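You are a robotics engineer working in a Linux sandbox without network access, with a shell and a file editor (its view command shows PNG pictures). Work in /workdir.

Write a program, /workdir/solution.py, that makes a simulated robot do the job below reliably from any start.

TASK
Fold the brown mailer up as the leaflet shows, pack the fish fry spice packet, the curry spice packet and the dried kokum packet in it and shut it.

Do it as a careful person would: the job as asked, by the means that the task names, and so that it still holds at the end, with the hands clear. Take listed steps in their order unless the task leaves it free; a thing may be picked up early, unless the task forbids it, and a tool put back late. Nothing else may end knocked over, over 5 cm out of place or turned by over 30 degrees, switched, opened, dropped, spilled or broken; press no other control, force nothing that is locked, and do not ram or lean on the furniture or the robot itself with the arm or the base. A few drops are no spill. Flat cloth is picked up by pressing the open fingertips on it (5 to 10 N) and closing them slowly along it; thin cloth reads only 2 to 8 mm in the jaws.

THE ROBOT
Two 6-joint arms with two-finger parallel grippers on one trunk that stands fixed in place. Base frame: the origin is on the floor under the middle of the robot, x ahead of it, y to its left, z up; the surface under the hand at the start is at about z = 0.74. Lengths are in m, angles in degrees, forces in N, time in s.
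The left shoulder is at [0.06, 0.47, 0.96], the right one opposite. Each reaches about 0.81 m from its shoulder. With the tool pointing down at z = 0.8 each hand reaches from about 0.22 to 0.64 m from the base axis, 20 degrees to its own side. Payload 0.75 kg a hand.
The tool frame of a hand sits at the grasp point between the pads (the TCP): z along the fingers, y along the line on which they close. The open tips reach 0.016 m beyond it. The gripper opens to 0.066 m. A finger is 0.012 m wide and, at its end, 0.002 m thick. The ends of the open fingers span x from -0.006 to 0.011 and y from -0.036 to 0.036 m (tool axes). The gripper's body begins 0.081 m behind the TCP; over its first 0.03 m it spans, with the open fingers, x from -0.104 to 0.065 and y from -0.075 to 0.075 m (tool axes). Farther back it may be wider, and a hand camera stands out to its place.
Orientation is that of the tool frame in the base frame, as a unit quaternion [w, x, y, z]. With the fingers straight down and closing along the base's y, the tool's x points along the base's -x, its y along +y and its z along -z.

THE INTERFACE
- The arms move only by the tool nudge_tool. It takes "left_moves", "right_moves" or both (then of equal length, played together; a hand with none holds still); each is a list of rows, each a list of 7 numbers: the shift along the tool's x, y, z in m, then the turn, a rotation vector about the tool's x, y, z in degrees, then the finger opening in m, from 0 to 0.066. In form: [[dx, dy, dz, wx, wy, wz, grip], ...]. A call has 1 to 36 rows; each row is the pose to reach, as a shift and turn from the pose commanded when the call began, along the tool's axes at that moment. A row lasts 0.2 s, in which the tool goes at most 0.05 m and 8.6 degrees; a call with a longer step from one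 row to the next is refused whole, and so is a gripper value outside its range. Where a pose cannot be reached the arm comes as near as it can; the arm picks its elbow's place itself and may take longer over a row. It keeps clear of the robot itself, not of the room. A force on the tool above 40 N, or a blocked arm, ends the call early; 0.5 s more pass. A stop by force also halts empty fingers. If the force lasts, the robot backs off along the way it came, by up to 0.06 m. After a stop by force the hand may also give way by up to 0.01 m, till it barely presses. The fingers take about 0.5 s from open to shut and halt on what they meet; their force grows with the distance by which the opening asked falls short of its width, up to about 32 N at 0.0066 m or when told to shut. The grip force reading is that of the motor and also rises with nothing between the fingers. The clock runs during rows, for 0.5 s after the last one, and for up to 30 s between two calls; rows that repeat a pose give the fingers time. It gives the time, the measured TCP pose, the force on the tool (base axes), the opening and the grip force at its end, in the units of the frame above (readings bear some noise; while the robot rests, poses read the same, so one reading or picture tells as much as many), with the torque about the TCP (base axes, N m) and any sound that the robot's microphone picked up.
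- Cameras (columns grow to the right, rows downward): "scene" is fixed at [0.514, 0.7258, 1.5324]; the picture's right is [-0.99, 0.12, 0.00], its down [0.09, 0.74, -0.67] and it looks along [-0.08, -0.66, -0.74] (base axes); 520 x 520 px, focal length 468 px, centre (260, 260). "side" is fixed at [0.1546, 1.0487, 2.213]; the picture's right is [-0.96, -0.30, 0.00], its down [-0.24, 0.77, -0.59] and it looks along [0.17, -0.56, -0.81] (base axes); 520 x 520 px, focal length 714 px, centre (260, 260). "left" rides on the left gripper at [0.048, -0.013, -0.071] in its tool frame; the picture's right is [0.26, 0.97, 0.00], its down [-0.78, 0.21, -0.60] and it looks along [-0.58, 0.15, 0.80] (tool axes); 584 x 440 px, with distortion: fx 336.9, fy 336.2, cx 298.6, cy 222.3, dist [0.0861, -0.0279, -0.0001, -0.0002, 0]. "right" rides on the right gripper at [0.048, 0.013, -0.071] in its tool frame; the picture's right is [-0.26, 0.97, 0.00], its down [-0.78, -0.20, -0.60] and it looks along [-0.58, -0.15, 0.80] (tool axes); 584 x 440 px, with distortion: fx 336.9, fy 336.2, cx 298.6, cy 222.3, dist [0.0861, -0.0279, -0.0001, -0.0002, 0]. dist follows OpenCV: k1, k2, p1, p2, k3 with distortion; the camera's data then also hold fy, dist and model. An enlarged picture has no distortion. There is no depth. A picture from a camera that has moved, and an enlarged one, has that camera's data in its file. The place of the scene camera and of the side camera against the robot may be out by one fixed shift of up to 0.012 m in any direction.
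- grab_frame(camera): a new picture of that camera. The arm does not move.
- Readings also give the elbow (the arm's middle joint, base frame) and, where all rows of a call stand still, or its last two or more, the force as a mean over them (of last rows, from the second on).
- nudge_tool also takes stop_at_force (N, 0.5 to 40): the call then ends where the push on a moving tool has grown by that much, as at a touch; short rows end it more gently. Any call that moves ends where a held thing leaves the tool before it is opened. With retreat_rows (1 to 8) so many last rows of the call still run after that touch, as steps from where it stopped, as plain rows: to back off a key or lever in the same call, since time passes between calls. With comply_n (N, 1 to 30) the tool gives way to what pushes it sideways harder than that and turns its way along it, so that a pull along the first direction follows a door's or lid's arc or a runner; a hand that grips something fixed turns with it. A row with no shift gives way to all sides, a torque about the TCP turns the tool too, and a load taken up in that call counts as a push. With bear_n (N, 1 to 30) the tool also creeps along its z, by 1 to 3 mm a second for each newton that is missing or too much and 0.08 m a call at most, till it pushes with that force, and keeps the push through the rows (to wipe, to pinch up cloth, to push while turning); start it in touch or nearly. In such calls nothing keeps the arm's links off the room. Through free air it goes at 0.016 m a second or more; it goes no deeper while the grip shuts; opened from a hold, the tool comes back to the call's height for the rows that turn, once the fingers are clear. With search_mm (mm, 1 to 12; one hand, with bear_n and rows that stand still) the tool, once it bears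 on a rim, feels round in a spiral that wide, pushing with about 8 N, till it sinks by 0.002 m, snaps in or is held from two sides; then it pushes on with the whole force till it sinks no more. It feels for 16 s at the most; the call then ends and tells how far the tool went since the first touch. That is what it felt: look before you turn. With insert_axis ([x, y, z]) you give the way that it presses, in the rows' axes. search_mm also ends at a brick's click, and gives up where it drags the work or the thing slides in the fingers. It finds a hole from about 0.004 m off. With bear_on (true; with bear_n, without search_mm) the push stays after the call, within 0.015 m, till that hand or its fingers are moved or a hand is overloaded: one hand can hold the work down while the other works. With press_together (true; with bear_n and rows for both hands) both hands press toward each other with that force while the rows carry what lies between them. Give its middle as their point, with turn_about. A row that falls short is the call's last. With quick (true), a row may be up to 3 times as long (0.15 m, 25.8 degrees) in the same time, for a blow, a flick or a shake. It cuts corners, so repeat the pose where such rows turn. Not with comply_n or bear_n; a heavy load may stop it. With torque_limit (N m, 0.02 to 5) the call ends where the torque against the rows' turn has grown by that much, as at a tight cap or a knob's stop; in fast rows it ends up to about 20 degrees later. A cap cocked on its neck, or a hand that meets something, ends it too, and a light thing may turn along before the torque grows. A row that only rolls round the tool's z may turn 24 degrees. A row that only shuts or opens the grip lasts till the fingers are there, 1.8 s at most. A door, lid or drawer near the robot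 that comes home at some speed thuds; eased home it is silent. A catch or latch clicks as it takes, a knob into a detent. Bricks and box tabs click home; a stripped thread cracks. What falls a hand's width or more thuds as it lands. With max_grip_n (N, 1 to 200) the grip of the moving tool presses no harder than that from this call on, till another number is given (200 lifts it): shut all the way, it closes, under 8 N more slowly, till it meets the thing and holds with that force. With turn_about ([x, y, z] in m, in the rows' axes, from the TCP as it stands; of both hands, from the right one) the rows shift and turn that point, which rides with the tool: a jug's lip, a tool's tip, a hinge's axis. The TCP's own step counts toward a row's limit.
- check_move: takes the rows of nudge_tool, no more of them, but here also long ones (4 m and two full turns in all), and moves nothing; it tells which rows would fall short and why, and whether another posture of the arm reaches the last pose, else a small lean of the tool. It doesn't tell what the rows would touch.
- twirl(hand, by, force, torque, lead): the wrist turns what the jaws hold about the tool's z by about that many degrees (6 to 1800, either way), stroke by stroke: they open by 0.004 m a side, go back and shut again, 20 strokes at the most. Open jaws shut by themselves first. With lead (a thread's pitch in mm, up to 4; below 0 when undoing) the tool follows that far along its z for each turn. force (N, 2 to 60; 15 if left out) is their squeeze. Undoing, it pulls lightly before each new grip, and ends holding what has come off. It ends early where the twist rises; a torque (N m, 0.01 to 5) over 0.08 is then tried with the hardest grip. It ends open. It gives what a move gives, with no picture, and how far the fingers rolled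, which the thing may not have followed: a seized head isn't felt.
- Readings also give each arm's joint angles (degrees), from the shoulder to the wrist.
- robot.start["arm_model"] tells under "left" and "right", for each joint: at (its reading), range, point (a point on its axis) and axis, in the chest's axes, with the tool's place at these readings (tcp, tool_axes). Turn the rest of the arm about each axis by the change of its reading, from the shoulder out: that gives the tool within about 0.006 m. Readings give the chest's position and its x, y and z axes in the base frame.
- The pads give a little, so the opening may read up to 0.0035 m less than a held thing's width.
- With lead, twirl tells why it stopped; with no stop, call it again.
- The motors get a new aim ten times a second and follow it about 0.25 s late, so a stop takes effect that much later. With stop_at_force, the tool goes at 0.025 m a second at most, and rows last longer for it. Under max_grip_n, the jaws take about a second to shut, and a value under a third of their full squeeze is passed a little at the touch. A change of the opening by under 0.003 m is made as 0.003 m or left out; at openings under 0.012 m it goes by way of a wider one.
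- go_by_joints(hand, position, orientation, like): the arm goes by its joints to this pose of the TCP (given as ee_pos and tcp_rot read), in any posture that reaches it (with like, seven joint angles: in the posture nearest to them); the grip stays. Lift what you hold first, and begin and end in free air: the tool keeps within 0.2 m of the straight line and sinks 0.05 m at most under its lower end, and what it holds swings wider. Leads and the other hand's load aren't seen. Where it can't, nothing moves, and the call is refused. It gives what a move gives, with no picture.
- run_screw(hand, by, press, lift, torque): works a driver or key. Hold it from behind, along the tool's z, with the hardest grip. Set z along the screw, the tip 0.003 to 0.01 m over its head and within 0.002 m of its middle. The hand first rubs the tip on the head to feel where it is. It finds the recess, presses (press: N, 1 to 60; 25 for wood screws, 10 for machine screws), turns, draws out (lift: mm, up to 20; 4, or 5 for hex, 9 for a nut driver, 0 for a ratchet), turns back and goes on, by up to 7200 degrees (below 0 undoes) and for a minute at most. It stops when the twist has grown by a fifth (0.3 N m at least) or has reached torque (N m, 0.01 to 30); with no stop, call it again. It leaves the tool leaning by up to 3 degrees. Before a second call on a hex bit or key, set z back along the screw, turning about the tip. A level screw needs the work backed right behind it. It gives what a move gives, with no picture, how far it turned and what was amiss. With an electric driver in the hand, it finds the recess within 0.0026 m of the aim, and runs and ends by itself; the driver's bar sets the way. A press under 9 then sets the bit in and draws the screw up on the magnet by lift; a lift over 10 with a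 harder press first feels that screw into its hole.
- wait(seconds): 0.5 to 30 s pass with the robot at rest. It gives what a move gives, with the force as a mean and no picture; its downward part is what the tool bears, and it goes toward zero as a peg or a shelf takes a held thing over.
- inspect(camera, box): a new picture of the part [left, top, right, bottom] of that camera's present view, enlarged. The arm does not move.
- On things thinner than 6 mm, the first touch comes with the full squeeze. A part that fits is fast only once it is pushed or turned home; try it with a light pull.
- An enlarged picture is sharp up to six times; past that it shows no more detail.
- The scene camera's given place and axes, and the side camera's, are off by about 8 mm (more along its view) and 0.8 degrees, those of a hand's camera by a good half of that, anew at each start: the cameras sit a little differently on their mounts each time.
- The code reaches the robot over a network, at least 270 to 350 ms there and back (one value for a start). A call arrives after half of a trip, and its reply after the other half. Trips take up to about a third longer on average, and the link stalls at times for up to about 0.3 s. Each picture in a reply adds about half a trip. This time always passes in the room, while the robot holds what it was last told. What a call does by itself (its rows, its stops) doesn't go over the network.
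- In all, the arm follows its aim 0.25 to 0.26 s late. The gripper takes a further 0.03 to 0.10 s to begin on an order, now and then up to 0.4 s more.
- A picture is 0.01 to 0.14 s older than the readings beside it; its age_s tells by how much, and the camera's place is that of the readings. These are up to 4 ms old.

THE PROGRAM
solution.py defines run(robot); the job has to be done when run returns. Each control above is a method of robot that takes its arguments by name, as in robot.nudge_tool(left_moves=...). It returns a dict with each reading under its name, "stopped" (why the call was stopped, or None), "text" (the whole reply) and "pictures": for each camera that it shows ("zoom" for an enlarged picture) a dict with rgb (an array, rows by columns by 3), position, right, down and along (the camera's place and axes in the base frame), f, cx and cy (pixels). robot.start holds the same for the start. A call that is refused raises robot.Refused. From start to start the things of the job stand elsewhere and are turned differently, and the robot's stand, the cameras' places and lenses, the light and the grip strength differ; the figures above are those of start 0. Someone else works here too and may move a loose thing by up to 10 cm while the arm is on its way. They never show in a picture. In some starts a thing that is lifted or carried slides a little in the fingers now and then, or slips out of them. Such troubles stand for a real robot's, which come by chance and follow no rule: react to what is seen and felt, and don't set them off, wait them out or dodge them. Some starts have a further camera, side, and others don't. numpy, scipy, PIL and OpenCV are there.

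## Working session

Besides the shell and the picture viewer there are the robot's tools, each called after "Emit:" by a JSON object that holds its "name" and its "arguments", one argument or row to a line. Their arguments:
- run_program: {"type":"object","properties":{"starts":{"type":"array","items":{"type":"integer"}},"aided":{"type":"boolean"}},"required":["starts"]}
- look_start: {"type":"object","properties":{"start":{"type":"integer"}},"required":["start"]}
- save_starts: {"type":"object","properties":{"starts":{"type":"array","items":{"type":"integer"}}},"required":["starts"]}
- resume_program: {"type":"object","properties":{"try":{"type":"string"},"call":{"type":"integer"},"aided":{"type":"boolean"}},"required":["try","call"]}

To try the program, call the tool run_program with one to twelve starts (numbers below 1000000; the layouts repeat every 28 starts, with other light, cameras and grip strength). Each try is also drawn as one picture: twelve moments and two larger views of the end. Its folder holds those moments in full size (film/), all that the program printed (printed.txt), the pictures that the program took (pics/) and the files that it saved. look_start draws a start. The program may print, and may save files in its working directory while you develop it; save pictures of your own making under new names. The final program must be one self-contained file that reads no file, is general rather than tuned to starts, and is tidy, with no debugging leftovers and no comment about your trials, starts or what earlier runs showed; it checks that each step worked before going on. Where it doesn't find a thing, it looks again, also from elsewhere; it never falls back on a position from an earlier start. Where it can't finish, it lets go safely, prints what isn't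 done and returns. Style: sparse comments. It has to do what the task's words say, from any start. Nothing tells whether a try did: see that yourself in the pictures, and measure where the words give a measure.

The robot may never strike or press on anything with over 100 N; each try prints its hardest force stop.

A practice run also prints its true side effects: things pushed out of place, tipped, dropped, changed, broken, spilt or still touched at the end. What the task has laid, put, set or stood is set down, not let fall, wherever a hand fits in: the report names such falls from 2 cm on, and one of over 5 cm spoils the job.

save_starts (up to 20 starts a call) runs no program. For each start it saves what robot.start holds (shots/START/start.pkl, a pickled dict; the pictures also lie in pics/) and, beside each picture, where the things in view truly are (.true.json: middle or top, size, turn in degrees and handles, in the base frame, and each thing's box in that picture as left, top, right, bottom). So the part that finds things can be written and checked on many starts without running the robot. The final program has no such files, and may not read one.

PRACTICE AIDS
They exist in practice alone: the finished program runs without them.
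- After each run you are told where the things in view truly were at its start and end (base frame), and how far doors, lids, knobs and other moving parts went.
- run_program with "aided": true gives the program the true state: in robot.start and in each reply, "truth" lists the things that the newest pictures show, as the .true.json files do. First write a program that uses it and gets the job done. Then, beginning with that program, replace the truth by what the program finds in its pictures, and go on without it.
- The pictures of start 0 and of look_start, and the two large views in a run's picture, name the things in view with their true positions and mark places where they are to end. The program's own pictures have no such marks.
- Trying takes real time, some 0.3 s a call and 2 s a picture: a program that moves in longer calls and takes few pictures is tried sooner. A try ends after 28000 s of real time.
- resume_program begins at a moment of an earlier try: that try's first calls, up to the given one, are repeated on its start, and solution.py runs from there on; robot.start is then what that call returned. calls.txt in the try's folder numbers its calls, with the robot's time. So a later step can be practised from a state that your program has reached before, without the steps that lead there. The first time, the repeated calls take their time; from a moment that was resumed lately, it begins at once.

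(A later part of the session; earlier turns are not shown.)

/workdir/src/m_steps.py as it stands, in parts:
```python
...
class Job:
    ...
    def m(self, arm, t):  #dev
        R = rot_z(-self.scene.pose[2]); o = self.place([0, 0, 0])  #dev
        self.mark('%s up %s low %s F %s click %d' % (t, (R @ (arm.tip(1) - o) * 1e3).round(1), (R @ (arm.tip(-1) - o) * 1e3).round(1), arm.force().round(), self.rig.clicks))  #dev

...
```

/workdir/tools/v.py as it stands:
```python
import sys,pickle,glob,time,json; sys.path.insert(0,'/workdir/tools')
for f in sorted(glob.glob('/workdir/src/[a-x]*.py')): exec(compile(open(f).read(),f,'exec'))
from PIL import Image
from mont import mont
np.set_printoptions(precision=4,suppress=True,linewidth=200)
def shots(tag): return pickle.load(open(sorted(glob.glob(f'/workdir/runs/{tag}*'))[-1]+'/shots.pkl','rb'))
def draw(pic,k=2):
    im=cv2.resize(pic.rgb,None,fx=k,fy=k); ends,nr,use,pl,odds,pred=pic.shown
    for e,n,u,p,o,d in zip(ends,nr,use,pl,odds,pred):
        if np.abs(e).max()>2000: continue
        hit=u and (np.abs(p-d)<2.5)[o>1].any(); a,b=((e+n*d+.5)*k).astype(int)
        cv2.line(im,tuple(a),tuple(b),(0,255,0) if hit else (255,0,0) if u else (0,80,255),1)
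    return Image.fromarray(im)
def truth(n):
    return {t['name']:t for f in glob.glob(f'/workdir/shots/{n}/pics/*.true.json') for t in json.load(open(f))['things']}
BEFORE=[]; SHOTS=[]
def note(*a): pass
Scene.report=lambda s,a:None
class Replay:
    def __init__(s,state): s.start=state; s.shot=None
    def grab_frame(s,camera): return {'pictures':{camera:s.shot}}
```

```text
truly, parts that move: brown mailer right inner wall turns from 90 (shut) to 0 (open) degrees: 0 at the start, 0 to 110.8 on the way, 86.1 at the end; brown mailer right wall top turns from 90 (shut) to 0 (open) degrees: 0 at the start, -0.2 to 98.9 on the way, 93.1 at the end; brown mailer right outer wall turns from 90 (shut) to 0 (open) degrees: -0 at the start, -0 to 90.3 on the way, 89.6 at the end; brown mailer right front ear turns from 90 (shut) to 0 (open) degrees: -0 at the start, -1.2 to 172 on the way, 89.5 at the end; brown mailer right back ear turns from 90 (shut) to 0 (open) degrees: 0 at the start, -36.4 to 172 on the way, 89.5 at the end; brown mailer front wall turns from 90 (shut) to 0 (open) degrees: -0 at the start, -0 to 123.7 on the way, 89.3 at the end; brown mailer back wall turns from 90 (shut) to 0 (open) degrees: -0 at the start, -0 to 149.3 on the way, 91 at the end; brown mailer right lid wing turns from 90 (shut) to 0 (open) degrees: 0 at the start, -21 to 172 on the way, 92.5 at the end

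start 117: the program ran to its end; ended at 739 s after 373 calls; force stops 0; side effects: none; picture: runs/090_start117/film.png
truly, at the start (base frame, m): brown mailer middle [0.388, 0.196, 0.741], turned -65.0 degrees; fish fry spice packet middle [0.463, -0.199, 0.752], turned -135.0 degrees; brown mailer inside top [0.391, 0.198, 0.743], turned -65.0 degrees; curry spice packet middle [0.526, -0.27, 0.752], turned -142.0 degrees; dried kokum packet middle [0.589, -0.34, 0.752], turned -136.0 degrees; brown mailer front wall middle [0.308, 0.159, 0.741], turned to -0.0 degrees (shut 90.0, open 0.0); brown mailer right front ear middle [0.362, 0.048, 0.741], turned to -0.0 degrees (shut 90.0, open 0.0); brown mailer right outer wall middle [0.447, 0.07, 0.741], turned to -0.0 degrees (shut 90.0, open 0.0); brown mailer right wall top middle [0.465, 0.033, 0.741], turned to 0.0 degrees (shut 90.0, open 0.0); brown mailer left front ear middle [0.257, 0.27, 0.741], turned to -0.0 degrees (shut 90.0, open 0.0); narrow parcel tray middle [0.526, -0.27, 0.745], turned -138.0 degrees; brown mailer back wall middle [0.467, 0.234, 0.741], turned to -0.0 degrees (shut 90.0, open 0.0); brown mailer right back ear middle [0.518, 0.122, 0.741], turned to 0.0 degrees (shut 90.0, open 0.0); brown mailer right inner wall middle [0.481, -0.002, 0.741], turned to 0.0 degrees (shut 90.0, open 0.0); brown mailer left outer wall middle [0.328, 0.323, 0.741], turned to -0.0 degrees (shut 90.0, open 0.0); brown mailer left back ear middle [0.413, 0.344, 0.741], turned to 0.0 degrees (shut 90.0, open 0.0)
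truly, at the end (base frame, m): brown mailer middle [0.318, 0.112, 0.741], turned -88.0 degrees; fish fry spice packet middle [0.315, 0.114, 0.751], turned -88.0 degrees; brown mailer inside top [0.322, 0.112, 0.743], turned -88.0 degrees; curry spice packet middle [0.318, 0.107, 0.767], turned -88.0 degrees; dried kokum packet middle [0.316, 0.112, 0.783], turned -88.0 degrees; brown mailer left wall top middle [0.315, 0.212, 0.814], turned to 91.9 degrees (shut 90.0, open 0.0); brown mailer left outer wall middle [0.314, 0.215, 0.778], turned to 89.6 degrees (shut 90.0, open 0.0); brown mailer left lid wing middle [0.317, 0.202, 0.786], turned to 93.2 degrees (shut 90.0, open 0.0); brown mailer left front ear middle [0.285, 0.211, 0.777], turned to 89.5 degrees (shut 90.0, open 0.0); brown mailer left inner wall middle [0.315, 0.208, 0.779], turned to 87.6 degrees (shut 90.0, open 0.0); brown mailer left back ear middle [0.343, 0.213, 0.776], turned to 89.5 degrees (shut 90.0, open 0.0); brown mailer right wall top middle [0.321, 0.012, 0.814], turned to 93.6 degrees (shut 90.0, open 0.0); brown mailer right outer wall middle [0.321, 0.008, 0.778], turned to 89.6 degrees (shut 90.0, open 0.0); brown mailer right front ear middle [0.292, 0.011, 0.777], turned to 89.5 degrees (shut 90.0, open 0.0); brown mailer right lid wing middle [0.323, 0.021, 0.786], turned to 92.4 degrees (shut 90.0, open 0.0); brown mailer right inner wall middle [0.321, 0.015, 0.778], turned to 85.8 degrees (shut 90.0, open 0.0)
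truly, parts that move: brown mailer front wall turns from 90 (shut) to 0 (open) degrees: -0 at the start, -0 to 137.5 on the way, 89.3 at the end; brown mailer right front ear turns from 90 (shut) to 0 (open) degrees: -0 at the start, -10.1 to 172 on the way, 89.5 at the end; brown mailer right outer wall turns from 90 (shut) to 0 (open) degrees: -0 at the start, -0.1 to 90.3 on the way, 89.6 at the end; brown mailer right wall top turns from 90 (shut) to 0 (open) degrees: 0 at the start, -0.2 to 99 on the way, 93.6 at the end; brown mailer left front ear turns from 90 (shut) to 0 (open) degrees: -0 at the start, -5.4 to 172 on the way, 89.5 at the end; brown mailer back wall turns from 90 (shut) to 0 (open) degrees: -0 at the start, -0 to 147.5 on the way, 91 at the end; brown mailer right back ear turns from 90 (shut) to 0 (open) degrees: 0 at the start, -28.6 to 172 on the way, 89.5 at the end; brown mailer right inner wall turns from 90 (shut) to 0 (open) degrees: 0 at the start, 0 to 111.2 on the way, 85.8 at the end
TROUBLE the right side wall is not rolled over

start 118: the program ran to its end; ended at 698 s after 358 calls; force stops 0; side effects: none; picture: runs/090_start118/film.png
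truly, at the start (base frame, m): brown mailer middle [0.376, 0.271, 0.741], turned -112.0 degrees; fish fry spice packet middle [0.43, -0.269, 0.752], turned -79.0 degrees; brown mailer inside top [0.38, 0.27, 0.743], turned -112.0 degrees; curry spice packet middle [0.524, -0.255, 0.752], turned -86.0 degrees; dried kokum packet middle [0.618, -0.241, 0.752], turned -80.0 degrees; brown mailer right outer wall middle [0.324, 0.141, 0.741], turned to -0.0 degrees (shut 90.0, open 0.0); brown mailer right front ear middle [0.25, 0.189, 0.741], turned to -0.0 degrees (shut 90.0, open 0.0); brown mailer right wall top middle [0.309, 0.104, 0.741], turned to 0.0 degrees (shut 90.0, open 0.0); brown mailer right inner wall middle [0.295, 0.068, 0.741], turned to 0.0 degrees (shut 90.0, open 0.0); brown mailer right back ear middle [0.411, 0.125, 0.741], turned to 0.0 degrees (shut 90.0, open 0.0); brown mailer front wall middle [0.294, 0.304, 0.741], turned to 0.0 degrees (shut 90.0, open 0.0); brown mailer back wall middle [0.458, 0.238, 0.741], turned to -0.0 degrees (shut 90.0, open 0.0); brown mailer right lid wing middle [0.493, 0.096, 0.741], turned to 0.0 degrees (shut 90.0, open 0.0); narrow parcel tray middle [0.524, -0.255, 0.745], turned -82.0 degrees; brown mailer lid middle [0.538, 0.206, 0.741], turned to -0.0 degrees (shut 90.0, open 0.0); brown mailer left front ear middle [0.341, 0.417, 0.741], turned to -0.0 degrees (shut 90.0, open 0.0)
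truly, at the end (base frame, m): brown mailer middle [0.328, 0.118, 0.741], turned -87.0 degrees; fish fry spice packet middle [0.328, 0.119, 0.751], turned -85.0 degrees; brown mailer inside top [0.332, 0.118, 0.743], turned -87.0 degrees; curry spice packet middle [0.328, 0.117, 0.767], turned -86.0 degrees; dried kokum packet middle [0.327, 0.118, 0.783], turned -88.0 degrees; brown mailer left wall top middle [0.324, 0.218, 0.814], turned to 92.5 degrees (shut 90.0, open 0.0); brown mailer left outer wall middle [0.324, 0.222, 0.778], turned to 89.6 degrees (shut 90.0, open 0.0); brown mailer left lid wing middle [0.327, 0.208, 0.786], turned to 94.4 degrees (shut 90.0, open 0.0); brown mailer left front ear middle [0.295, 0.217, 0.777], turned to 89.5 degrees (shut 90.0, open 0.0); brown mailer left inner wall middle [0.324, 0.214, 0.779], turned to 86.9 degrees (shut 90.0, open 0.0); brown mailer left back ear middle [0.352, 0.219, 0.776], turned to 89.5 degrees (shut 90.0, open 0.0); brown mailer right wall top middle [0.333, 0.018, 0.814], turned to 92.9 degrees (shut 90.0, open 0.0); brown mailer right outer wall middle [0.333, 0.015, 0.778], turned to 89.6 degrees (shut 90.0, open 0.0); brown mailer right front ear middle [0.304, 0.017, 0.777], turned to 89.5 degrees (shut 90.0, open 0.0); brown mailer lid middle [0.329, 0.118, 0.812], turned to 91.5 degrees (shut 90.0, open 0.0); brown mailer right inner wall middle [0.333, 0.022, 0.779], turned to 86.5 degrees (shut 90.0, open 0.0)
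truly, parts that move: brown mailer right outer wall turns from 90 (shut) to 0 (open) degrees: -0 at the start, -0 to 90.4 on the way, 89.6 at the end; brown mailer right front ear turns from 90 (shut) to 0 (open) degrees: -0 at the start, -9.3 to 172 on the way, 89.5 at the end; brown mailer right wall top turns from 90 (shut) to 0 (open) degrees: 0 at the start, -0.1 to 99 on the way, 92.9 at the end; brown mailer right inner wall turns from 90 (shut) to 0 (open) degrees: 0 at the start, 0 to 110.4 on the way, 86.5 at the end; brown mailer right back ear turns from 90 (shut) to 0 (open) degrees: 0 at the start, -38.7 to 172 on the way, 89.5 at the end; brown mailer front wall turns from 90 (shut) to 0 (open) degrees: 0 at the start, 0 to 138.4 on the way, 89.3 at the end; brown mailer back wall turns from 90 (shut) to 0 (open) degrees: -0 at the start, -0 to 150.6 on the way, 91 at the end; brown mailer right lid wing turns from 90 (shut) to 0 (open) degrees: 0 at the start, -22.8 to 172 on the way, 94.5 at the end
```

```bash
cd /workdir && ./sm 090 | cut -c1-200; cat > tools/pk.py <<'E'
import sys,glob,pickle,numpy as np
from scipy.spatial.transform import Rotation as R
np.set_printoptions(suppress=True,linewidth=200)
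d=sorted(glob.glob('/workdir/runs/'+sys.argv[1]+'*'))[-1]; C=pickle.load(open(d+'/log.pkl','rb')); name=sys.argv[2]; a,b=map(int,sys.argv[3:5]); pose=None
for i in range(a,min(b+1,len(C)+1)):
    c=C[i-1]
    if c is None: continue
    T={t['name']:t for t in c.get('truth') or []}
    t=next((t for n,t in T.items() if n.startswith(name)),None); m=T.get('brown mailer')
    s='%d %s'%(i,c['call'][0][:5])
    if 'right_ee_pos' in c:
        w,x,y,z=c['right_tcp_rot']; A=R.from_quat([x,y,z,w]).as_matrix(); p=np.array(c['right_ee_pos'])
        s+=' tcp %s w%.1f g%.0f F%s'%((p*1e3).round().astype(int),c['right_width']*1e3,c['right_grasp_force'],np.round(c['right_contact_force']).astype(int))
        if t: s+=' rel %s'%((np.array(t['centre'])-p)@A*1e3).round().astype(int)
    if t: s+=' | pk %s yaw %.0f tilt %.0f'%((np.array(t['centre'])*1e3).round().astype(int),t['yaw'],t.get('tilt',0))
    if m: s+=' | box %s'%(np.array(m['centre'][:2])*1e3).round().astype(int)
    print(s,(c.get('stopped') or '')[:60],c.get('heard',''))
E
grep -A22 ">> pack$" runs/090_start107/notes.txt | cut -c1-130 | tail -12
```

```text
090_start100 ('end', 791) back_wall:162 left_side:45 left_latch:97 left_wing:29
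090_start107 ('pack4', 710) back_wall:152 pack:119 trouble1:12 pack1:42 trouble2:9 pack2:20 trouble3:9 pack3:19 trouble4:9
     TROUBLE the dried kokum packet is not to be seen [('pack', 1515), ('locate', 1446)]
     TROUBLE the dried kokum packet is not to be seen [('pack', 1515), ('locate', 1446)]
     TROUBLE the dried kokum packet is not to be seen [('pack', 1515), ('locate', 1446)]
     TROUBLE the dried kokum packet is not to be seen [('pack', 1515), ('locate', 1446)]
     TROUBLE the dried kokum packet is not to be seen [('pack', 1515), ('locate', 1446)]
     FAILED Trouble('the dried kokum packet is not to be seen') [('pack', 1515), ('locate', 1446)]
090_start108 ('right_latch4', 814) front_wall:96 trouble1:13 right_side1:22 right_latch1:92 trouble2:14 right_side2:22 right_latch2:92 trouble3:14 right_side3:22 right_latch3:21 trouble4:16 right_side
     TROUBLE the right side wall is not rolled over [('right_latch', 1389), ('latch', 1262), ('drag_home', 1223)]
     TROUBLE the right side wall does not latch [('right_latch', 1389), ('latch', 1267)]
     TROUBLE the right side wall does not latch [('right_latch', 1389), ('latch', 1267)]
     TROUBLE a move was cut short [('right_latch', 1389), ('latch', 1262), ('press_home', 1247), ('go', 203), ('go', 299), ('play', 294)]
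     TROUBLE the right side wall does not latch [('right_latch', 1389), ('latch', 1267)]
     FAILED Trouble('the right side wall does not latch') [('right_latch', 1389), ('latch', 1267)]
090_start112 ('end', 680) left_wing:29
090_start113 ('end', 686) left_wing:29
090_start114 ('end', 1007) pack:138 trouble1:12 pack1:53 trouble2:12 pack2:56 trouble3:12 pack3:49 trouble4:11 pack4:74 left_wing:30
     TROUBLE the curry packet is not to be seen [('pack', 1515), ('locate', 1446)]
     TROUBLE the curry packet is not to be seen [('pack', 1515), ('locate', 1446)]
     TROUBLE the curry packet is not to be seen [('pack', 1515), ('locate', 1446)]
     TROUBLE the right hand cannot reach [ 0.33 -0.17  0.83] [('pack', 1515), ('locate', 1441), ('glance', 1397), ('travel', 231), ('travel', 304), ('route', 220), ('nearest',
090_start115 ('end', 694) left_wing:44
090_start116 ('end', 723) front_wall:111 left_wing:29
090_start117 ('end', 738) left_side:46 trouble1:14 right_side1:19 right_latch1:30 left_wing:29
     TROUBLE the right side wall is not rolled over [('right_latch', 1389), ('latch', 1262), ('drag_home', 1223)]
090_start118 ('end', 697) left_wing:31
268 gripped 55.3 | 324 114 -1 2/0 lfe=90 lout=90 ltop=94 lwing=-4 rbe=90 rfe=90 rin=86 rout=90 rtop=93 rwing=-8
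273 laid [-0.8 -0.4  0.4] w 55.3 | 324 114 -1 2/0 back=89 front=89 lfe=90 lid=-32 lin=85 ltop=94 rbe=90 rfe=90 rin=86 rout=90 rtop
277 look r 150 5 -1 1.1 front=89(89) back=90(89) lid=-35(-32) tuck=-11(0)? lfe=90 lbe=90 lout=89 ltop=92(94) lin=91 rfe=90(90) rbe
inside curry 0.9544910522064133 4 -2 1 1 in box [-0. -3. 27.] yaw 90 tilt 0
glance drie 0.95 5 -2 2 1
284 down [ 1.4  1.5 -2.2] | 285 173 10 -23/12 back=90 lfe=90 lid=-54 ltop=93 rbe=90 rfe=90 rin=87 rout=90 rtop=92 rwing=-23
285 gripped 55.3 | 286 177 8 -23/10 lfe=90 lid=-44 lout=90 ltop=93 rbe=90 rfe=90 rin=87 rout=90 rtop=92 rwing=-15
290 laid [-1.1  1.   3. ] w 55.3 | 296 250 -1 0/0 back=89 front=90 lid=-34 ltop=92 lwing=-3 rbe=90 rfe=90 rin=88 rout=90 rtop=91 r
294 look r -141/m146 3 -4 0.5 front=89 back=90 lid=-35 tuck=-9? lfe=90(90) lbe=90 lout=89(90) ltop=92(92) lin=91(88) lwing=-2(-3) 
inside dried kokum 0.6771560876810936 1 -12 24 -3 in box [  22. -138.   45.] yaw 90 tilt 52
glance drie 0.00 
glance drie 0.00 
```

```bash
cd /workdir && python3 tools/pk.py 090_start107 dried 278 293; echo; grep -A40 ">> pack$" runs/090_start114/notes.txt | cut -c1-150 | head -50
```

```text
278 nudge tcp [ 266 -170  959] w66.1 g0 F[3 3 0] rel [-102  -21  208] | pk [322 -79 752] yaw 3 tilt 0 | box [323 114]  
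279 nudge tcp [415 -93 868] w66.1 g0 F[-4 -5 -1] rel [-46 -19 141] | pk [322 -79 752] yaw 3 tilt 0 | box [323 114]  
280 grab_ | pk [322 -79 752] yaw 3 tilt 0 | box [323 114]  
281 nudge tcp [354 -83 824] w66.1 g0 F[4 4 0] rel [-4 -4 79] | pk [322 -79 752] yaw 3 tilt 0 | box [296 146]  
282 nudge tcp [344 -84 794] w65.8 g0 F[ 1 -1  4] rel [-6 -6 48] | pk [322 -79 752] yaw 3 tilt 0 | box [287 158]  
283 nudge tcp [344 -84 793] w65.8 g0 F[-1 -2  0] rel [-5 -6 46] | pk [322 -79 752] yaw 3 tilt 0 | box [287 159]  
284 nudge tcp [338 -85 776] w65.8 g0 F[1 1 3] rel [-7 -6 29] | pk [322 -79 752] yaw 3 tilt 0 | box [285 173]  
285 nudge tcp [335 -84 775] w55.3 g19 F[-1 -1  5] rel [-4 -3 26] | pk [322 -81 752] yaw 3 tilt 0 | box [286 177]  
286 nudge tcp [335 -84 839] w55.3 g19 F[ 1  1 -2] rel [-3 -4 26] | pk [322 -80 816] yaw 3 tilt 0 | box [290 171]  
287 nudge tcp [325  95 888] w55.3 g19 F[-3 -6  0] rel [-12   3  25] | pk [319 113 868] yaw -89 tilt 0 | box [286 246]  
288 nudge tcp [324  98 836] w55.3 g17 F[ 0 -1  5] rel [-13   4  21] | pk [318 117 820] yaw -88 tilt 19 | box [288 247]  
289 nudge tcp [324  97 832] w55.3 g17 F[-4 -5  1] rel [-13   4  20] | pk [318 115 817] yaw -88 tilt 24 | box [289 247]  
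290 nudge tcp [327  96 802] w55.3 g18 F[ 0 -1  3] rel [-13   4  15] | pk [321 112 792] yaw -88 tilt 46 | box [296 250]  
291 nudge tcp [326  96 800] w61.2 g0 F[0 0 2] rel [-11   4  20] | pk [321 111 785] yaw -89 tilt 52 | box [297 249]  
292 nudge tcp [327  95 888] w61.2 g0 F[ 1  1 -2] rel [ 14   0 104] | pk [321 111 785] yaw -89 tilt 52 | box [297 249]  
293 nudge tcp [294  14 926] w66.1 g0 F[ 2  5 -1] rel [-81 -25 152] | pk [321 111 785] yaw -89 tilt 52 | box [297 249]  

232 458s >> pack
234 look r 122/m102 6 -1 0.2 front=89(90) back=91(90) lid=-32(-31) lfe=90 lbe=89 lout=89 ltop=91(95) lin=90 rfe=90(90) rbe=90(90) rout=89(90) rtop=90(
glance fish 0.96 2 -1 8 1 curr 0.95 4 -2 6 1 drie 0.96 6 -1 -5 1
glance fish 0.96 4 -1 -2 1 curr 0.77 4 -0 -3 1 drie 0.12 -0 15 0 17
243 down [ 0.6 -0.2 -1.1] | 326 117 0 3/0 front=90 lbe=90 lfe=90 lid=-31 lin=85 lout=90 ltop=95 lwing=-3
244 gripped 55.5 | 326 117 0 3/0 front=90 lbe=90 lfe=90 lid=-31 lin=85 lout=90 ltop=95 lwing=-3
jump right False [-0. -2.  7.]
252 look r 136 6 -1 0.0 front=90(90) back=91(90) lid=-32(-31) lfe=90 lbe=89 lout=89 ltop=91(95) lin=90 rfe=90(90) rbe=90(90) rout=89(90) rtop=90(94) r
inside fish fry 0  in box [ 144. -456.   12.] yaw 39 tilt 0
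glance fish 0.96 1 -1 8 -0 curr 0.95 3 -3 6 1 drie 0.96 5 -1 -5 0
glance fish 0.96 4 -0 -1 -0 curr 0.71 5 5 -10 1 drie 0.17 44 -51 0 1
261 down [-0.6 -0.6  0. ] | 326 117 0 3/0 lbe=90 lfe=90 lid=-31 lin=85 lout=90 ltop=95 lwing=-3 rwing=-10
262 gripped 55.5 | 326 117 0 3/0 lbe=90 lfe=90 lid=-31 lin=85 lout=90 ltop=95 lwing=-3 rwing=-10
267 laid [-1.3 -0.7  2.2] w 55.5 | 327 116 0 3/0 back=89 front=90 lbe=90 lfe=90 lid=-32 lin=85 lout=90 ltop=94 rbe=90 rin=86 rtop=94
271 look r 129/m113 6 0 0.4 front=90(89) back=91(89) lid=-33(-32) lfe=90 lbe=89 lout=89 ltop=92(93) lin=90 rfe=90(90) rbe=90(90) rout=89(90) rtop=90(9
inside fish fry 0.9597394377245589 5 -0 0 1 in box [ 0.  4. 11.] yaw 90 tilt 0
glance curr 0.96 6 2 -3 1 drie 0.73 3 3 -3 1
278 down [-1.6  1.1 -1.3] | 328 115 -1 4/0 lbe=90 lfe=90 lin=86 lout=90 ltop=93 lwing=-3 rbe=90 rin=86 rout=90 rwing=-10
279 gripped 55.5 | 328 115 -1 4/0 lbe=90 lfe=90 lin=86 lout=90 ltop=93 lwing=-3 rbe=90 rin=86 rout=90 rwing=-10
jump right False [ 6. -1.  8.]
287 look r 124/m108 6 -0 0.5 front=90(89) back=90(89) lid=-33(-32) tuck=3(0)? lfe=90 lbe=89 lout=89 ltop=92(93) lin=91 rfe=90(90) rbe=90(90) rout=89(9
inside curry 0  in box [  46. -268.   26.] yaw 76 tilt 16
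glance curr 0.58 5 -0 -5 4 drie 0.67 3 -3 8 0
glance curr 0.48 5 5 1 -2 drie 0.37 -13 15 -1 -87
glance curr 0.55 5 2 1 -1 drie 0.40 -11 17 -8 -89
glance curr 0.67 30 91 -67 74 drie 0.47 2 3 -3 1
glance curr 0.50 6 5 2 -2 drie 0.38 -13 -14 -2 1
glance curr 0.81 18 5 -22 7 drie 0.67 5 -0 2 1
glance curr 0.51 8 -0 8 -6 drie 0.38 -14 -14 -2 1
glance curr 0.56 6 1 3 -2 drie 0.19 6 -17 -59 32
glance curr 0.51 5 61 -35 70 drie 0.56 1 3 -3 2
glance curr 0.50 7 -5 12 -6 drie 0.37 -14 -15 -2 1
glance curr 0.00  drie 0.56 5 15 -32 -2
glance curr 0.38 35 4 -14 25 drie 0.00 
glance curr 0.32 -12 -9 -16 -86 drie 0.26 3 -2 0 1
glance curr 0.83 13 -12 -15 8 drie 0.69 5 -3 -1 1
glance curr 0.48 7 1 5 -5 drie 0.67 2 1 -3 1
glance curr 0.54 6 2 2 -2 drie 0.35 -16 6 15 -89
glance curr 0.52 -5 21 -10 70 drie 0.60 -1 10 -9 1
glance curr 0.48 8 1 6 -5 drie 0.64 3 1 -3 1
TROUBLE the curry packet is not to be seen [('pack', 1515), ('locate', 1446)]
```

```bash
cd /workdir && sed -n '/>> right_side$/,/>> right_latch2/p' runs/090_start108/notes.txt | cut -c1-230 | head -40; echo;  sed -n '/>> right_side$/,/>> pack/p' runs/090_start117/notes.txt | cut -c1-230 | head -20; grep -n click runs/090_start108/log.txt | grep -v '##' | cut -c1-200; tail -8 runs/090_start114/notes.txt | cut -c1-250
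```

```text
221 429s >> right_side
224 carried | 327 116 -1 3/0 back=90 front=90 lbe=90 lfe=90 lid=-30 lin=89 lout=90 ltop=91 lwing=-3 rbe=94 rfe=93
228 look l 103/m89 1 -2 -0.6 front=90(90) back=90(90) lid=-30(-30) tuck=-3(0) lfe=90(90) lbe=90(90) lout=90(90) ltop=91(90) lin=90(90) lwing=-3(-3)? rfe=94 rbe=93 rout=32 rtop=-4? rin=3(1)? rwing=-9
233 look r 47/87/86/107/83/69/158 2 0 -0.6 front=90(90) back=90(90) lid=-29(-30) lfe=90(90) lbe=90(90) lout=90(90) ltop=91(95) lin=90(85) lwing=0(-3) rfe=90 rbe=92 rout=30 rtop=3(1)? rwing=-10
hold off [-5.  0.  6.]
235 rolled | 327 116 -1 3/0 lbe=90 lfe=90 lin=86 lout=90 ltop=94 lwing=-3 rbe=94 rfe=93 rin=55 rout=90 rtop=99
235 462s >> right_latch
237 pinched up [ -20.  -107.5   17.6] low [-19.9 -86.4  17.8] F [-1.  0.  6.] click 0 | 326 114 -1 2/0 front=90 lbe=90 lfe=90 lin=85 lout=90 ltop=95 rbe=90 rfe=90 rin=86 rout=90 rtop=82
TROUBLE the right side wall is not rolled over [('right_latch', 1389), ('latch', 1262), ('drag_home', 1223)]
238 465s >> trouble1
246 look l 115/91/93/100/98/99/99/m100/m75/m80/m85/m82/m83/m82 1 -3 0.2 front=90(89) back=90(89) lid=-31(-30) lfe=90(90) lbe=90(90) lout=91(90) ltop=91(95) lin=90(85) lwing=-0(-3)? rfe=90? rbe=95 rout=94 rtop=64? rin=114? rwing=-1
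246 478s >> right_ears1
246 478s >> right_flap1
246 478s >> right_side1
252 look r 46/47/58/93/87/82/111/m32/m33/m47/m73/m69/m69/m94 3 -0 -0.1 front=90(89) back=90(89) lid=-30(-30) lfe=90(90) lbe=90(90) lout=91(90) ltop=91(95) lin=90(86) lwing=1(-3) rfe=91(90)? rbe=95? rout=90 rtop=69(80)? rin=105? rw
hold off [-4. -0.  6.]
254 rolled | 328 117 -1 3/0 lbe=90 lfe=90 lin=86 lout=90 ltop=95 lwing=-3 rbe=90 rfe=90 rin=99 rout=90 rtop=80
254 500s >> right_latch1
256 pinched up [ -16.1 -105.6   14. ] low [-16.1 -97.   14. ] F [ 1.  2. -0.] click 0 | 328 118 0 3/0 lbe=90 lfe=90 lin=86 lout=90 ltop=94 lwing=-3 rbe=90 rfe=90 rin=99 rout=90 rtop=81
258 pushed up [ -18.2 -117.5   21.7] low [-18.2 -97.2  21.8] F [ 2. 11. -4.] click 0 | 327 117 0 3/0 lbe=90 lfe=90 lin=86 lout=90 ltop=94 lwing=-3 rbe=90 rfe=90 rin=99 rout=90 rtop=82
259 dragged up [ -20.  -118.6   13.1] low [-20.  -97.9  13.2] F [-1.  5.  7.] click 0 | 327 117 -1 2/0 lbe=90 lfe=90 lin=85 lout=90 ltop=95 lwing=-3 rbe=90 rfe=90 rin=98 rout=90 rtop=82
261 hover up [  30.  -104.    90.9] low [-11.2 -91.7  68.8] F [-1.  2. -2.] click 0 | 329 115 3 3/2 lbe=90 lfe=90 lin=85 lout=90 ltop=95 rbe=90 rfe=90 rin=97 rout=90 rtop=82 rwing=-11
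262 landed up [  29.6 -105.1   77.5] low [-11.6 -93.5  55.7] F [-0.  6.  3.] click 0 | 328 116 -1 4/0 lbe=89 lfe=89 lin=85 lout=90 ltop=95 rbe=90 rfe=90 rin=98 rout=90 rtop=83 rwing=-11
263 closed up [  29.6 -101.1   77. ] low [-12.2 -93.3  54.8] F [-3. -1.  3.] click 0 | 328 116 -1 4/0 lbe=90 lfe=90 lin=85 lout=90 ltop=95 rbe=90 rfe=90 rin=98 rout=90 rtop=83 rwing=-11
264 pressed up [  30.  -100.8   74.4] low [-13.7 -93.4  50.7] F [-4.  2. 22.] click 0 | 328 116 -1 4/0 lbe=89 lfe=89 lin=85 lout=90 ltop=95 rbe=90 rfe=90 rin=86 rout=90 rtop=95 rwing=-11
265 closed up [ 28.5 -98.   75.7] low [-13.7 -93.4  53.3] F [ 2. 17. -2.] click 0 | 328 116 -1 4/0 lbe=90 lfe=90 lin=85 lout=90 ltop=95 rbe=90 rfe=90 rin=86 rout=90 rtop=95 rwing=-11
266 pressed up [ 28.2 -98.1  73.7] low [-16.2 -93.4  49.5] F [ 0. 17. 24.] click 0 | 328 116 -1 4/0 lbe=89 lfe=89 lin=85 lout=90 ltop=95 rbe=90 rfe=90 rin=86 rout=90 rtop=95 rwing=-11
270 pinched up [ -16.5 -104.7   14. ] low [-16.5 -96.1  14. ] F [3. 4. 1.] click 0 | 329 119 0 3/0 lbe=90 lfe=90 lin=86 lout=90 ltop=94 lwing=-3 rbe=90 rfe=90 rin=86 rout=90 rtop=94
272 pushed up [ -18.7 -117.5   22.8] low [-18.8 -96.   23. ] F [ 3. 13. -2.] click 0 | 328 118 1 3/1 lbe=90 lfe=90 lin=85 lout=90 ltop=95 lwing=-3 rbe=90 rfe=90 rin=88 rout=90 rtop=92
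273 dragged up [ -20.  -117.8   14.1] low [-20.  -96.3  14.2] F [-0.  7.  5.] click 0 | 328 118 -1 3/0 lbe=89 lfe=89 lin=85 lout=90 ltop=95 lwing=-3 rbe=90 rfe=89 rin=88 rout=90 rtop=92
275 hover up [  28.  -102.3   90.8] low [-15.1 -90.   67.9] F [ 1. 14. -4.] click 0 | 329 116 3 3/2 lbe=90 lfe=90 lin=85 lout=90 ltop=95 rbe=90 rfe=89 rin=89 rout=90 rtop=90 rwing=-11
276 landed up [  30.8 -103.7   76.6] low [-12.  -91.6  53.9] F [-3. -3.  3.] click 0 | 330 117 -1 4/0 lbe=89 lfe=89 lin=85 lout=90 ltop=95 rbe=90 rfe=90 rin=90 rout=90 rtop=90 rwing=-11
277 closed up [ 29.8 -99.5  75.5] low [-11.7 -91.9  52.6] F [ 1. 11.  6.] click 0 | 330 117 -1 4/0 lbe=89 lfe=89 lin=85 lout=90 ltop=95 rbe=90 rfe=90 rin=90 rout=90 rtop=90 rwing=-11
278 pressed up [ 29.9 -99.4  74.4] low [-13.  -91.8  50.9] F [-0. 14. 26.] click 0 | 330 117 -1 4/0 lbe=89 lfe=89 lin=85 lout=90 ltop=95 rbe=90 rfe=90 rin=86 rout=90 rtop=95 rwing=-11
279 closed up [ 27.2 -96.8  74.8] low [-14.2 -92.1  52.6] F [-4.  1.  0.] click 0 | 330 117 -1 4/0 lbe=90 lfe=90 lin=85 lout=90 ltop=95 rbe=90 rfe=90 rin=86 rout=90 rtop=95 rwing=-11
280 pressed up [ 27.3 -97.   73.9] low [-15.6 -92.3  50.6] F [-1.  5. 21.] click 0 | 330 117 -1 4/0 lbe=89 lfe=89 lin=85 lout=90 ltop=95 rbe=89 rfe=89 rin=86 rout=90 rtop=95 rwing=-11
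284 pinched up [ -18.8 -104.4   13.8] low [-18.8 -95.8  13.8] F [-0. -1.  1.] click 0 | 329 119 0 4/0 lbe=90 lfe=90 lin=86 lout=90 ltop=94 lwing=-3 rbe=90 rfe=90 rin=86 rout=90 rtop=94
286 pushed up [ -18.5 -116.9   22.9] low [-18.6 -95.1  23. ] F [ 2. 12. -3.] click 0 | 329 119 3 3/2 lbe=90 lfe=90 lin=86 lout=90 ltop=95 lwing=-3 rbe=90 rfe=90 rin=87 rout=90 rtop=93
287 dragged up [ -20.4 -117.5   14.4] low [-20.4 -95.7  14.5] F [2. 8. 5.] click 0 | 327 119 -1 3/0 lbe=89 lfe=89 lin=85 lout=90 ltop=95 lwing=-3 rbe=90 rfe=90 rin=87 rout=90 rtop=93
289 hover up [  32.  -104.9   90.2] low [-10.6 -89.1  66. ] F [-2.  1.  1.] click 0 | 331 117 8 6/5 lbe=89 lfe=89 lin=85 lout=90 ltop=95 rbe=90 rfe=90 rin=88 rout=90 rtop=92 rwing=-11

208 414s >> right_side
211 carried | 326 109 -1 1/0 back=90 front=90 lbe=90 lfe=90 lid=-28 lin=102 lout=90 ltop=78 lwing=2 rbe=94 rfe=93
215 look l 110/m95 2 3 1.2 front=90(90) back=90(90) lid=-28(-28) lfe=89(90) lbe=89(90) lout=90(90) ltop=90(77) lin=89(102) rfe=94 rbe=94 rout=30 rtop=-6? rin=8(1)? rwing=-10
220 look r 42/74/69/47/50/94/133 2 6 1.4 front=90(90) back=90(90) lid=-28(-28) tuck=-4 lfe=89(90) lbe=89(90) lout=90(90) ltop=90(95) lin=90(85) lwing=3(2) rfe=92 rbe=93 rout=29 rin=3(1)? rwing=-8
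hold off [-2. -1.  3.]
222 rolled | 326 110 -1 1/0 lbe=90 lfe=90 lin=85 lout=90 ltop=95 lwing=2 rbe=94 rfe=93 rin=56 rout=90 rtop=99
222 447s >> right_latch
224 pinched up [ -19.3 -108.1   16.6] low [-19.2 -87.8  16.7] F [-1.  0.  4.] click 0 | 325 108 -1 1/0 lbe=90 lfe=90 lin=85 lout=90 ltop=95 lwing=2 rbe=90 rfe=90 rin=88 rout=90 rtop=80
TROUBLE the right side wall is not rolled over [('right_latch', 1389), ('latch', 1262), ('drag_home', 1223)]
225 450s >> trouble1
233 look l 124/103/104/101/105/100/102 2 2 0.7 front=90(90) back=90(90) lid=-28(-28) tuck=-4(0) lfe=89(90) lbe=89(90) lout=90(90) ltop=90(94) lin=90(86) lwing=3(2)? rfe=92? rbe=95 rout=92 rtop=65? rin=113? rwing=-9(-9)
233 464s >> right_ears1
233 464s >> right_flap1
233 464s >> right_side1
238 look r 43/44/61/79/80/76/105/m26/m28/m46/m58/m62/m61/m92 3 4 0.5 front=90(90) back=90(90) lid=-27(-28) tuck=-5 lfe=89(90) lbe=89(90) lout=90(90) ltop=91(94) lin=90(86) rfe=91(90)? rbe=95? rout=90 rtop=70(70)? rin=105? rwing=-8
hold off [-3.  1.  4.]
240 rolled | 327 112 -1 2/0 lbe=90 lfe=90 lin=86 lout=90 ltop=94 lwing=2 rbe=90 rfe=90 rin=85 rout=88 rtop=69
240 483s >> right_latch1
242 pinched up [ -16.5 -106.2   14.4] low [-16.5 -97.8  14.4] F [ 0.  0. -0.] click 0 | 328 112 -1 2/0 lbe=90 lfe=90 lin=86 lout=90 ltop=95 lwing=2 rbe=90 rfe=90 rin=111 rout=90 rtop=69
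244 pushed up [ -20.  -118.9   21.2] low [-20.  -98.6  21.3] F [ 3. 12. -3.] click 0 | 328 110 1 1/1 lbe=90 lfe=90 lin=85 lout=90 ltop=95 lwing=2 rbe=90 rfe=90 rin=110 rout=90 rtop=70
256:180 350s l [408 313 815] [-5 -3 -1] F [ -3 -10  19] w48.8  heard: click | 391 233 -1 -6/0 back=86 front=89 lbe=89 lfe=89 lid=-30 lin=88 lout=90 ltop=92 lwing=-3
356:254 500s r [320  19 795] [1 1 4] F [ 2  5 -1] w28.1  heard: click | 328 117 -1 3/0 lbe=90 lfe=90 lin=86 lout=90 ltop=95 lwing=-3 rbe=90 rfe=90 rin=99 rout=90 rtop=80
570 ((73, -12), array([0.007, 0.   , 0.006])) | 327 113 -1 4/0 back=91 front=89 lfe=90 lid=56 lin=88 lout=90 ltop=91 lwing=94 rtop=94 rwing=93 tuck=109
571 ((82, 0), array([ 0.005, -0.   ,  0.006])) | 327 113 -1 4/0 back=91 front=89 lbe=90 lfe=90 lid=68 lin=88 lout=90 ltop=91 lwing=94 rwing=93 tuck=106
572 ((91, 8), array([ 0.003, -0.   ,  0.004])) | 327 113 -1 4/0 back=91 front=89 lbe=90 lfe=90 lid=81 lin=88 lout=90 ltop=91 lwing=94 rwing=93 tuck=98
573 pressed 1 | 325 116 -1 4/0 back=91 front=89 lbe=90 lfe=90 lid=88 lin=88 lout=90 ltop=91 lwing=94 rwing=93 tuck=92
574 left | 325 116 -1 4/0 back=91 front=89 lfe=90 lid=88 lin=88 lout=90 ltop=91 lwing=94 rtop=93 rwing=93 tuck=92
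576 look l 3/5/53/67/m-2/m-13/m46/m55 7 -2 -0.3 front=90(89) back=90(91) lid=91(88) tuck=88(92)? lfe=90(90) lbe=90(90) lout=89(90) ltop=92(91) lin=90(88) lwing=94(94)? rfe=89 rbe=90 rout=90 rtop=91(93) rin=90 rwing=92?
582 1007s >> end
END 325 116 -1 4/0 lbe=90 lfe=90 lin=88 lout=90 ltop=91 lwing=94 rfe=90 rout=90 rtop=93 rwing=93
```

```bash
cd /workdir && cat tools/c.py; cat tools/dry.py | head -70; grep -B3 -A6 "pressed 1" runs/090_start114/log.txt | tail -14 | cut -c1-200; for d in runs/088* runs/090*; do grep -h "(91, 8)" -A1 $d/notes.txt | sed -e 's/|.* lid=/lid=/' -e 's/ lin.*//' | tr '\n' ' '; echo; done
```

```text
# clearances of designed poses, in the mailer's frame
exec(open('/workdir/tools/v.py').read())
import model as Mo, b as Bb
from scipy.spatial import cKDTree
def job(pose):
    j=Job(Replay(pickle.load(open('/workdir/shots/0/start.pkl','rb')))); j.scene.x[30:33]=pose; return j
def local(j,pose): R=rot_z(-j.scene.pose[2]); return R@(pose[0]-j.place([0,0,0])),R@pose[1],pose[2]
def cl(j,arm,pose,A,skip=.012,lim=12,other=None):
    p,R,w=local(j,pose); d=Mo.clear(p,R,w,A,arm.name,skip); q=arm.solve(*pose[:2]); X=pose[0]+Mo.cloud(w,arm.name)[0]@pose[1].T
    d['plat']=np.maximum(X[:,0]-.175,X[:,2]-.83).min()
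    if other: o=j.left if arm is j.right else j.right; d['hand']=cKDTree(other[0]+Mo.cloud(other[2],o.name)[0]@other[1].T).query(X)[0].min()-.005
    return ' '.join('%s=%.0f'%(n,v*1e3) for n,v in d.items() if v*1e3<lim)+' | '+('NO IK' if q is None else ' '.join('%.0f'%x for x in q[2:]))
import sys,pickle,json,glob,os,numpy as np
sys.path.insert(0,'/workdir/tools')
from b import *
class Fake:
    class Refused(Exception): pass
    def __init__(s,n):
        s.start=pickle.load(open(f'/workdir/shots/{n}/start.pkl','rb'))
        s.T={t['name']:t for f in glob.glob(f'/workdir/shots/{n}/pics/*.true.json') for t in json.load(open(f))['things']}
        s.c={h:(np.array(s.start[h+'_ee_pos']),quatR(s.start[h+'_tcp_rot'])) for h in SIDE}; s.w={h:.066 for h in SIDE}; s.n=0; s.t=0; s.job=None
    def rep(s):
        r=dict(s.start); s.n+=1; r['stopped']=None; r['clock']=s.t; r['heard']='click'
        for h in SIDE:
            a=getattr(s.job,h); p,R,w=a.aim; x,y,z,k=Rot.from_matrix(R).as_quat()
            r[h+'_ee_pos']=list(p); r[h+'_tcp_rot']=[k,x,y,z]; r[h+'_width']=max(w,.055 if getattr(s,'packing',0) else .008 if any(x.name in('drag_home','take_wall') for x in __import__('traceback').extract_stack()) else .0055); r[h+'_joint angles']=list(np.insert(a.q,2,0))
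        return r
    def nudge_tool(s,left_moves=None,right_moves=None,**k):
        m=left_moves or right_moves; s.t+=len(m)*.2+.85; assert len(m)<=36
        return s.rep()
    def go_by_joints(s,hand,**k):
        s.t+=2; a=getattr(s.job,hand); a.aim=(*a.links(a.q)[:2],a.aim[2]); return s.rep()
    def wait(s,seconds): s.t+=seconds; return s.rep()
    def grab_frame(s,camera): s.t+=.5; return {'pictures':{camera:s.start['pictures'][camera]}}
    def inspect(s,camera,box): return s.grab_frame(camera)
def dry(n,hook=None):
    os.makedirs('/tmp/dry',exist_ok=True); os.chdir('/tmp/dry'); f=Fake(n); G={}
    exec(compile(open('/workdir/solution.py').read(),'solution.py','exec'),G); G['RESUME']=None; G['TRIES']=0
    init=G['Job'].__init__
    def i2(s,r): init(s,r); f.job=s
    G['Job'].__init__=i2
    def look(s,arm,shift=0,turn=0,**k):
        f.t+=.8
        if not hasattr(f,'found'): f.found=1; m=f.T['brown mailer']; s.expect_pose((*m['centre'][:2],(m['yaw']+180)%180-90))
        s.cov*=1e-4
        for a,v in k.items():
            if a in s.CREASES: s.expect(1,**{a:v[-1]})
        return True
    def packet(s,name,height):
        f.packing=len(f.job.packed)<2 or height<.76
        if height>.7525 or abs(height-.751)<1e-4: return np.array([*f.job.place((0,0,.02)),90]),1
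        t=[v for a,v in f.T.items() if a.startswith(name)][0]; return np.array([*t['centre'],t['yaw']]),1
    G['Scene'].packet=packet; G['Scene'].snap=lambda s,a:None; G['WANT']={}
    pull=G['Job'].pull
    def pull2(s,spot):
        pull(s,spot); t=min((v for a,v in f.T.items() if 'packet' in a),key=lambda v:np.linalg.norm(v['centre']-spot[:3])); t['centre']=[*s.right.aim[0][:2],.752]
    G['Job'].pull=pull2
    G['Scene'].look=look; G['print']=lambda *a,**k:print(*a,**k) if 'file' in k else None
    import model; from scipy.spatial import cKDTree
    W={}; play=G['Rig'].play
    def body(a,pose,h=.012):
        p,R,w=pose; C=model.cloud(w,a.name,h)[0]; X=p+C@R.T; q=ik(a.name,p,R)
        if q is None: return X,X
        e,wr=fk(a.name,q)[2:]; return X,np.linspace(e,wr,12)
    def play2(rig,moves,**k):
        st=[l for l in open('notes.txt') if '>>' in l][-1].split()[-1]; ln=[x.lineno for x in __import__('traceback').extract_stack() if x.name==st]
        for a,(s0,rows) in moves.items():
            o=rig.left if a is rig.right else rig.right
            for i in list(range(0,len(rows),2))+[len(rows)-1]:
                X,F=body(a,rows[i]); Y,H=body(o,moves[o][1][min(i,len(moves[o][1])-1)] if o in moves else o.aim)
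                d={'platform':np.maximum(X[:,0]-.175,X[:,2]-.83).min()-.005,'hands':min(cKDTree(Y).query(X)[0].min(),cKDTree(H).query(X)[0].min()-.03,cKDTree(Y).query(F)[0].min()-.03)-.012}
                for n,v in d.items():
                    if v<0: key=(st,*ln,a.name[0],n); W[key]=min(W.get(key,0),round(v*1e3))
        play(rig,moves,**k)
    if len(sys.argv)<4: G['Rig'].play=play2
    if hook: hook(G,f)
    G['run'](f); t=open('notes.txt').read()
    L=[l.strip() for l in open('log.txt') if l.startswith('LEAN')]
    return f,(t[t.find('FAILED'):].strip() if 'FAILED' in t else '')+(f' {len(L)}x '+max(L,key=lambda l:float(l.split()[2])) if L else '')+(f' {W}' if W else '')
if __name__=='__main__':
    K=set()
    for n in (range(28) if sys.argv[1]=='all' else map(int,sys.argv[1:])):
572 990s l [292 128 844] [3 0 4] F [-3  3  3] w65.7  | 327 113 -1 4/0 back=91 front=89 lbe=90 lfe=90 lid=81 lin=88 lout=90 ltop=91 lwing=94 rwing=93 tuck=98
## 572 ((91, 8), array([ 0.003, -0.   ,  0.004])) | 327 113 -1 4/0 back=91 front=89 lbe=90 lfe=90 lid=81 lin=88 lout=90 ltop=91 lwing=94 rwing=93 tuck=98
573 993s l [289 132 838] [ 1  4 -2] F [ 1 -4  6] w66.1  | 325 116 -1 4/0 back=91 front=89 lbe=90 lfe=90 lid=88 lin=88 lout=90 ltop=91 lwing=94 rwing=93 tuck=92
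## 573 pressed 1 | 325 116 -1 4/0 back=91 front=89 lbe=90 lfe=90 lid=88 lin=88 lout=90 ltop=91 lwing=94 rwing=93 tuck=92
574 995s l [293 132 940] [3 1 3] F [ 1 -1 -2] w66.1  | 325 116 -1 4/0 back=91 front=89 lfe=90 lid=88 lin=88 lout=90 ltop=91 lwing=94 rtop=93 rwing=93 tuck=92
## 574 left | 325 116 -1 4/0 back=91 front=89 lfe=90 lid=88 lin=88 lout=90 ltop=91 lwing=94 rtop=93 rwing=93 tuck=92
575 996s l [205 220 911] [2 0 4] F [ 1 -1  0] w66.1  | 325 116 -1 4/0 back=91 front=89 lbe=90 lfe=90 lid=88 lin=88 lout=90 ltop=91 lwing=94 rtop=93 tuck=92
## 576 look l 3/5/53/67/m-2/m-13/m46/m55 7 -2 -0.3 front=90(89) back=90(91) lid=91(88) tuck=88(92)? lfe=90(90) lbe=90(90) lout=89(90) ltop=92(91) lin=90(88) lwing=94(94)? rfe=89 rbe=90 rout=90 rtop=91
578 1000s l [207 221 914] [2 0 2] F [ 1  1 -2] w66.1  | 325 116 -1 4/0 back=91 front=89 lbe=90 lfe=90 lid=88 lin=88 lout=90 ltop=91 lwing=94 rtop=93 tuck=92
579 1003s l [ 191  242 1014] [0 1 1] F [ 0 -1 -2] w66.1  | 325 116 -1 4/0 front=89 lbe=90 lfe=90 lid=88 lin=88 lout=90 ltop=91 lwing=94 rtop=93 tuck=92
337 ((91, 8), array([0.002, 0.001, 0.001])) lid=86 338 pressed 1 lid=92 
387 ((91, 8), array([0.002, 0.   , 0.001])) lid=86 388 pressed 1 lid=92 
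347 ((91, 8), array([0.002, 0.   , 0.001])) lid=87 348 pressed 1 lid=92 
453 ((91, 8), array([0.002, 0.   , 0.   ])) lid=86 454 pressed 1 lid=92 
334 ((91, 8), array([0.003, 0.001, 0.001])) lid=87 335 pressed 1 lid=92 
334 ((91, 8), array([0.002, 0.001, 0.001])) lid=86 335 pressed 1 lid=91 
339 ((91, 8), array([0.001, 0.001, 0.   ])) lid=86 340 pressed 1 lid=92 
331 ((91, 8), array([0.001, 0.001, 0.001])) lid=88 332 pressed 1 lid=92 
379 ((91, 8), array([0.003, 0.001, 0.   ])) lid=85 380 pressed 1 lid=91 
347 ((91, 8), array([0.002, 0.001, 0.001])) lid=86 348 pressed 1 lid=91 
353 ((91, 8), array([0.001, 0.001, 0.   ])) lid=87 354 pressed 1 lid=92 
362 ((91, 8), array([ 0.002, -0.   ,  0.002])) lid=86 363 pressed 1 lid=92 
392 ((91, 8), array([ 0.001, -0.   ,  0.002])) lid=84 393 pressed 1 lid=91 


332 ((91, 8), array([0.002, 0.   , 0.001])) lid=86 333 pressed 1 lid=92 
340 ((91, 8), array([0.001, 0.001, 0.002])) lid=84 341 pressed 1 lid=89 
572 ((91, 8), array([ 0.003, -0.   ,  0.004])) lid=81 573 pressed 1 lid=88 
352 ((91, 8), array([ 0.002,  0.001, -0.001])) lid=86 353 pressed 1 lid=92 
350 ((91, 8), array([0.002, 0.002, 0.   ])) lid=88 351 pressed 1 lid=92 
362 ((91, 8), array([0.001, 0.001, 0.001])) lid=86 363 pressed 1 lid=91 
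347 ((91, 8), array([0.002, 0.001, 0.   ])) lid=86 348 pressed 1 lid=92 
```

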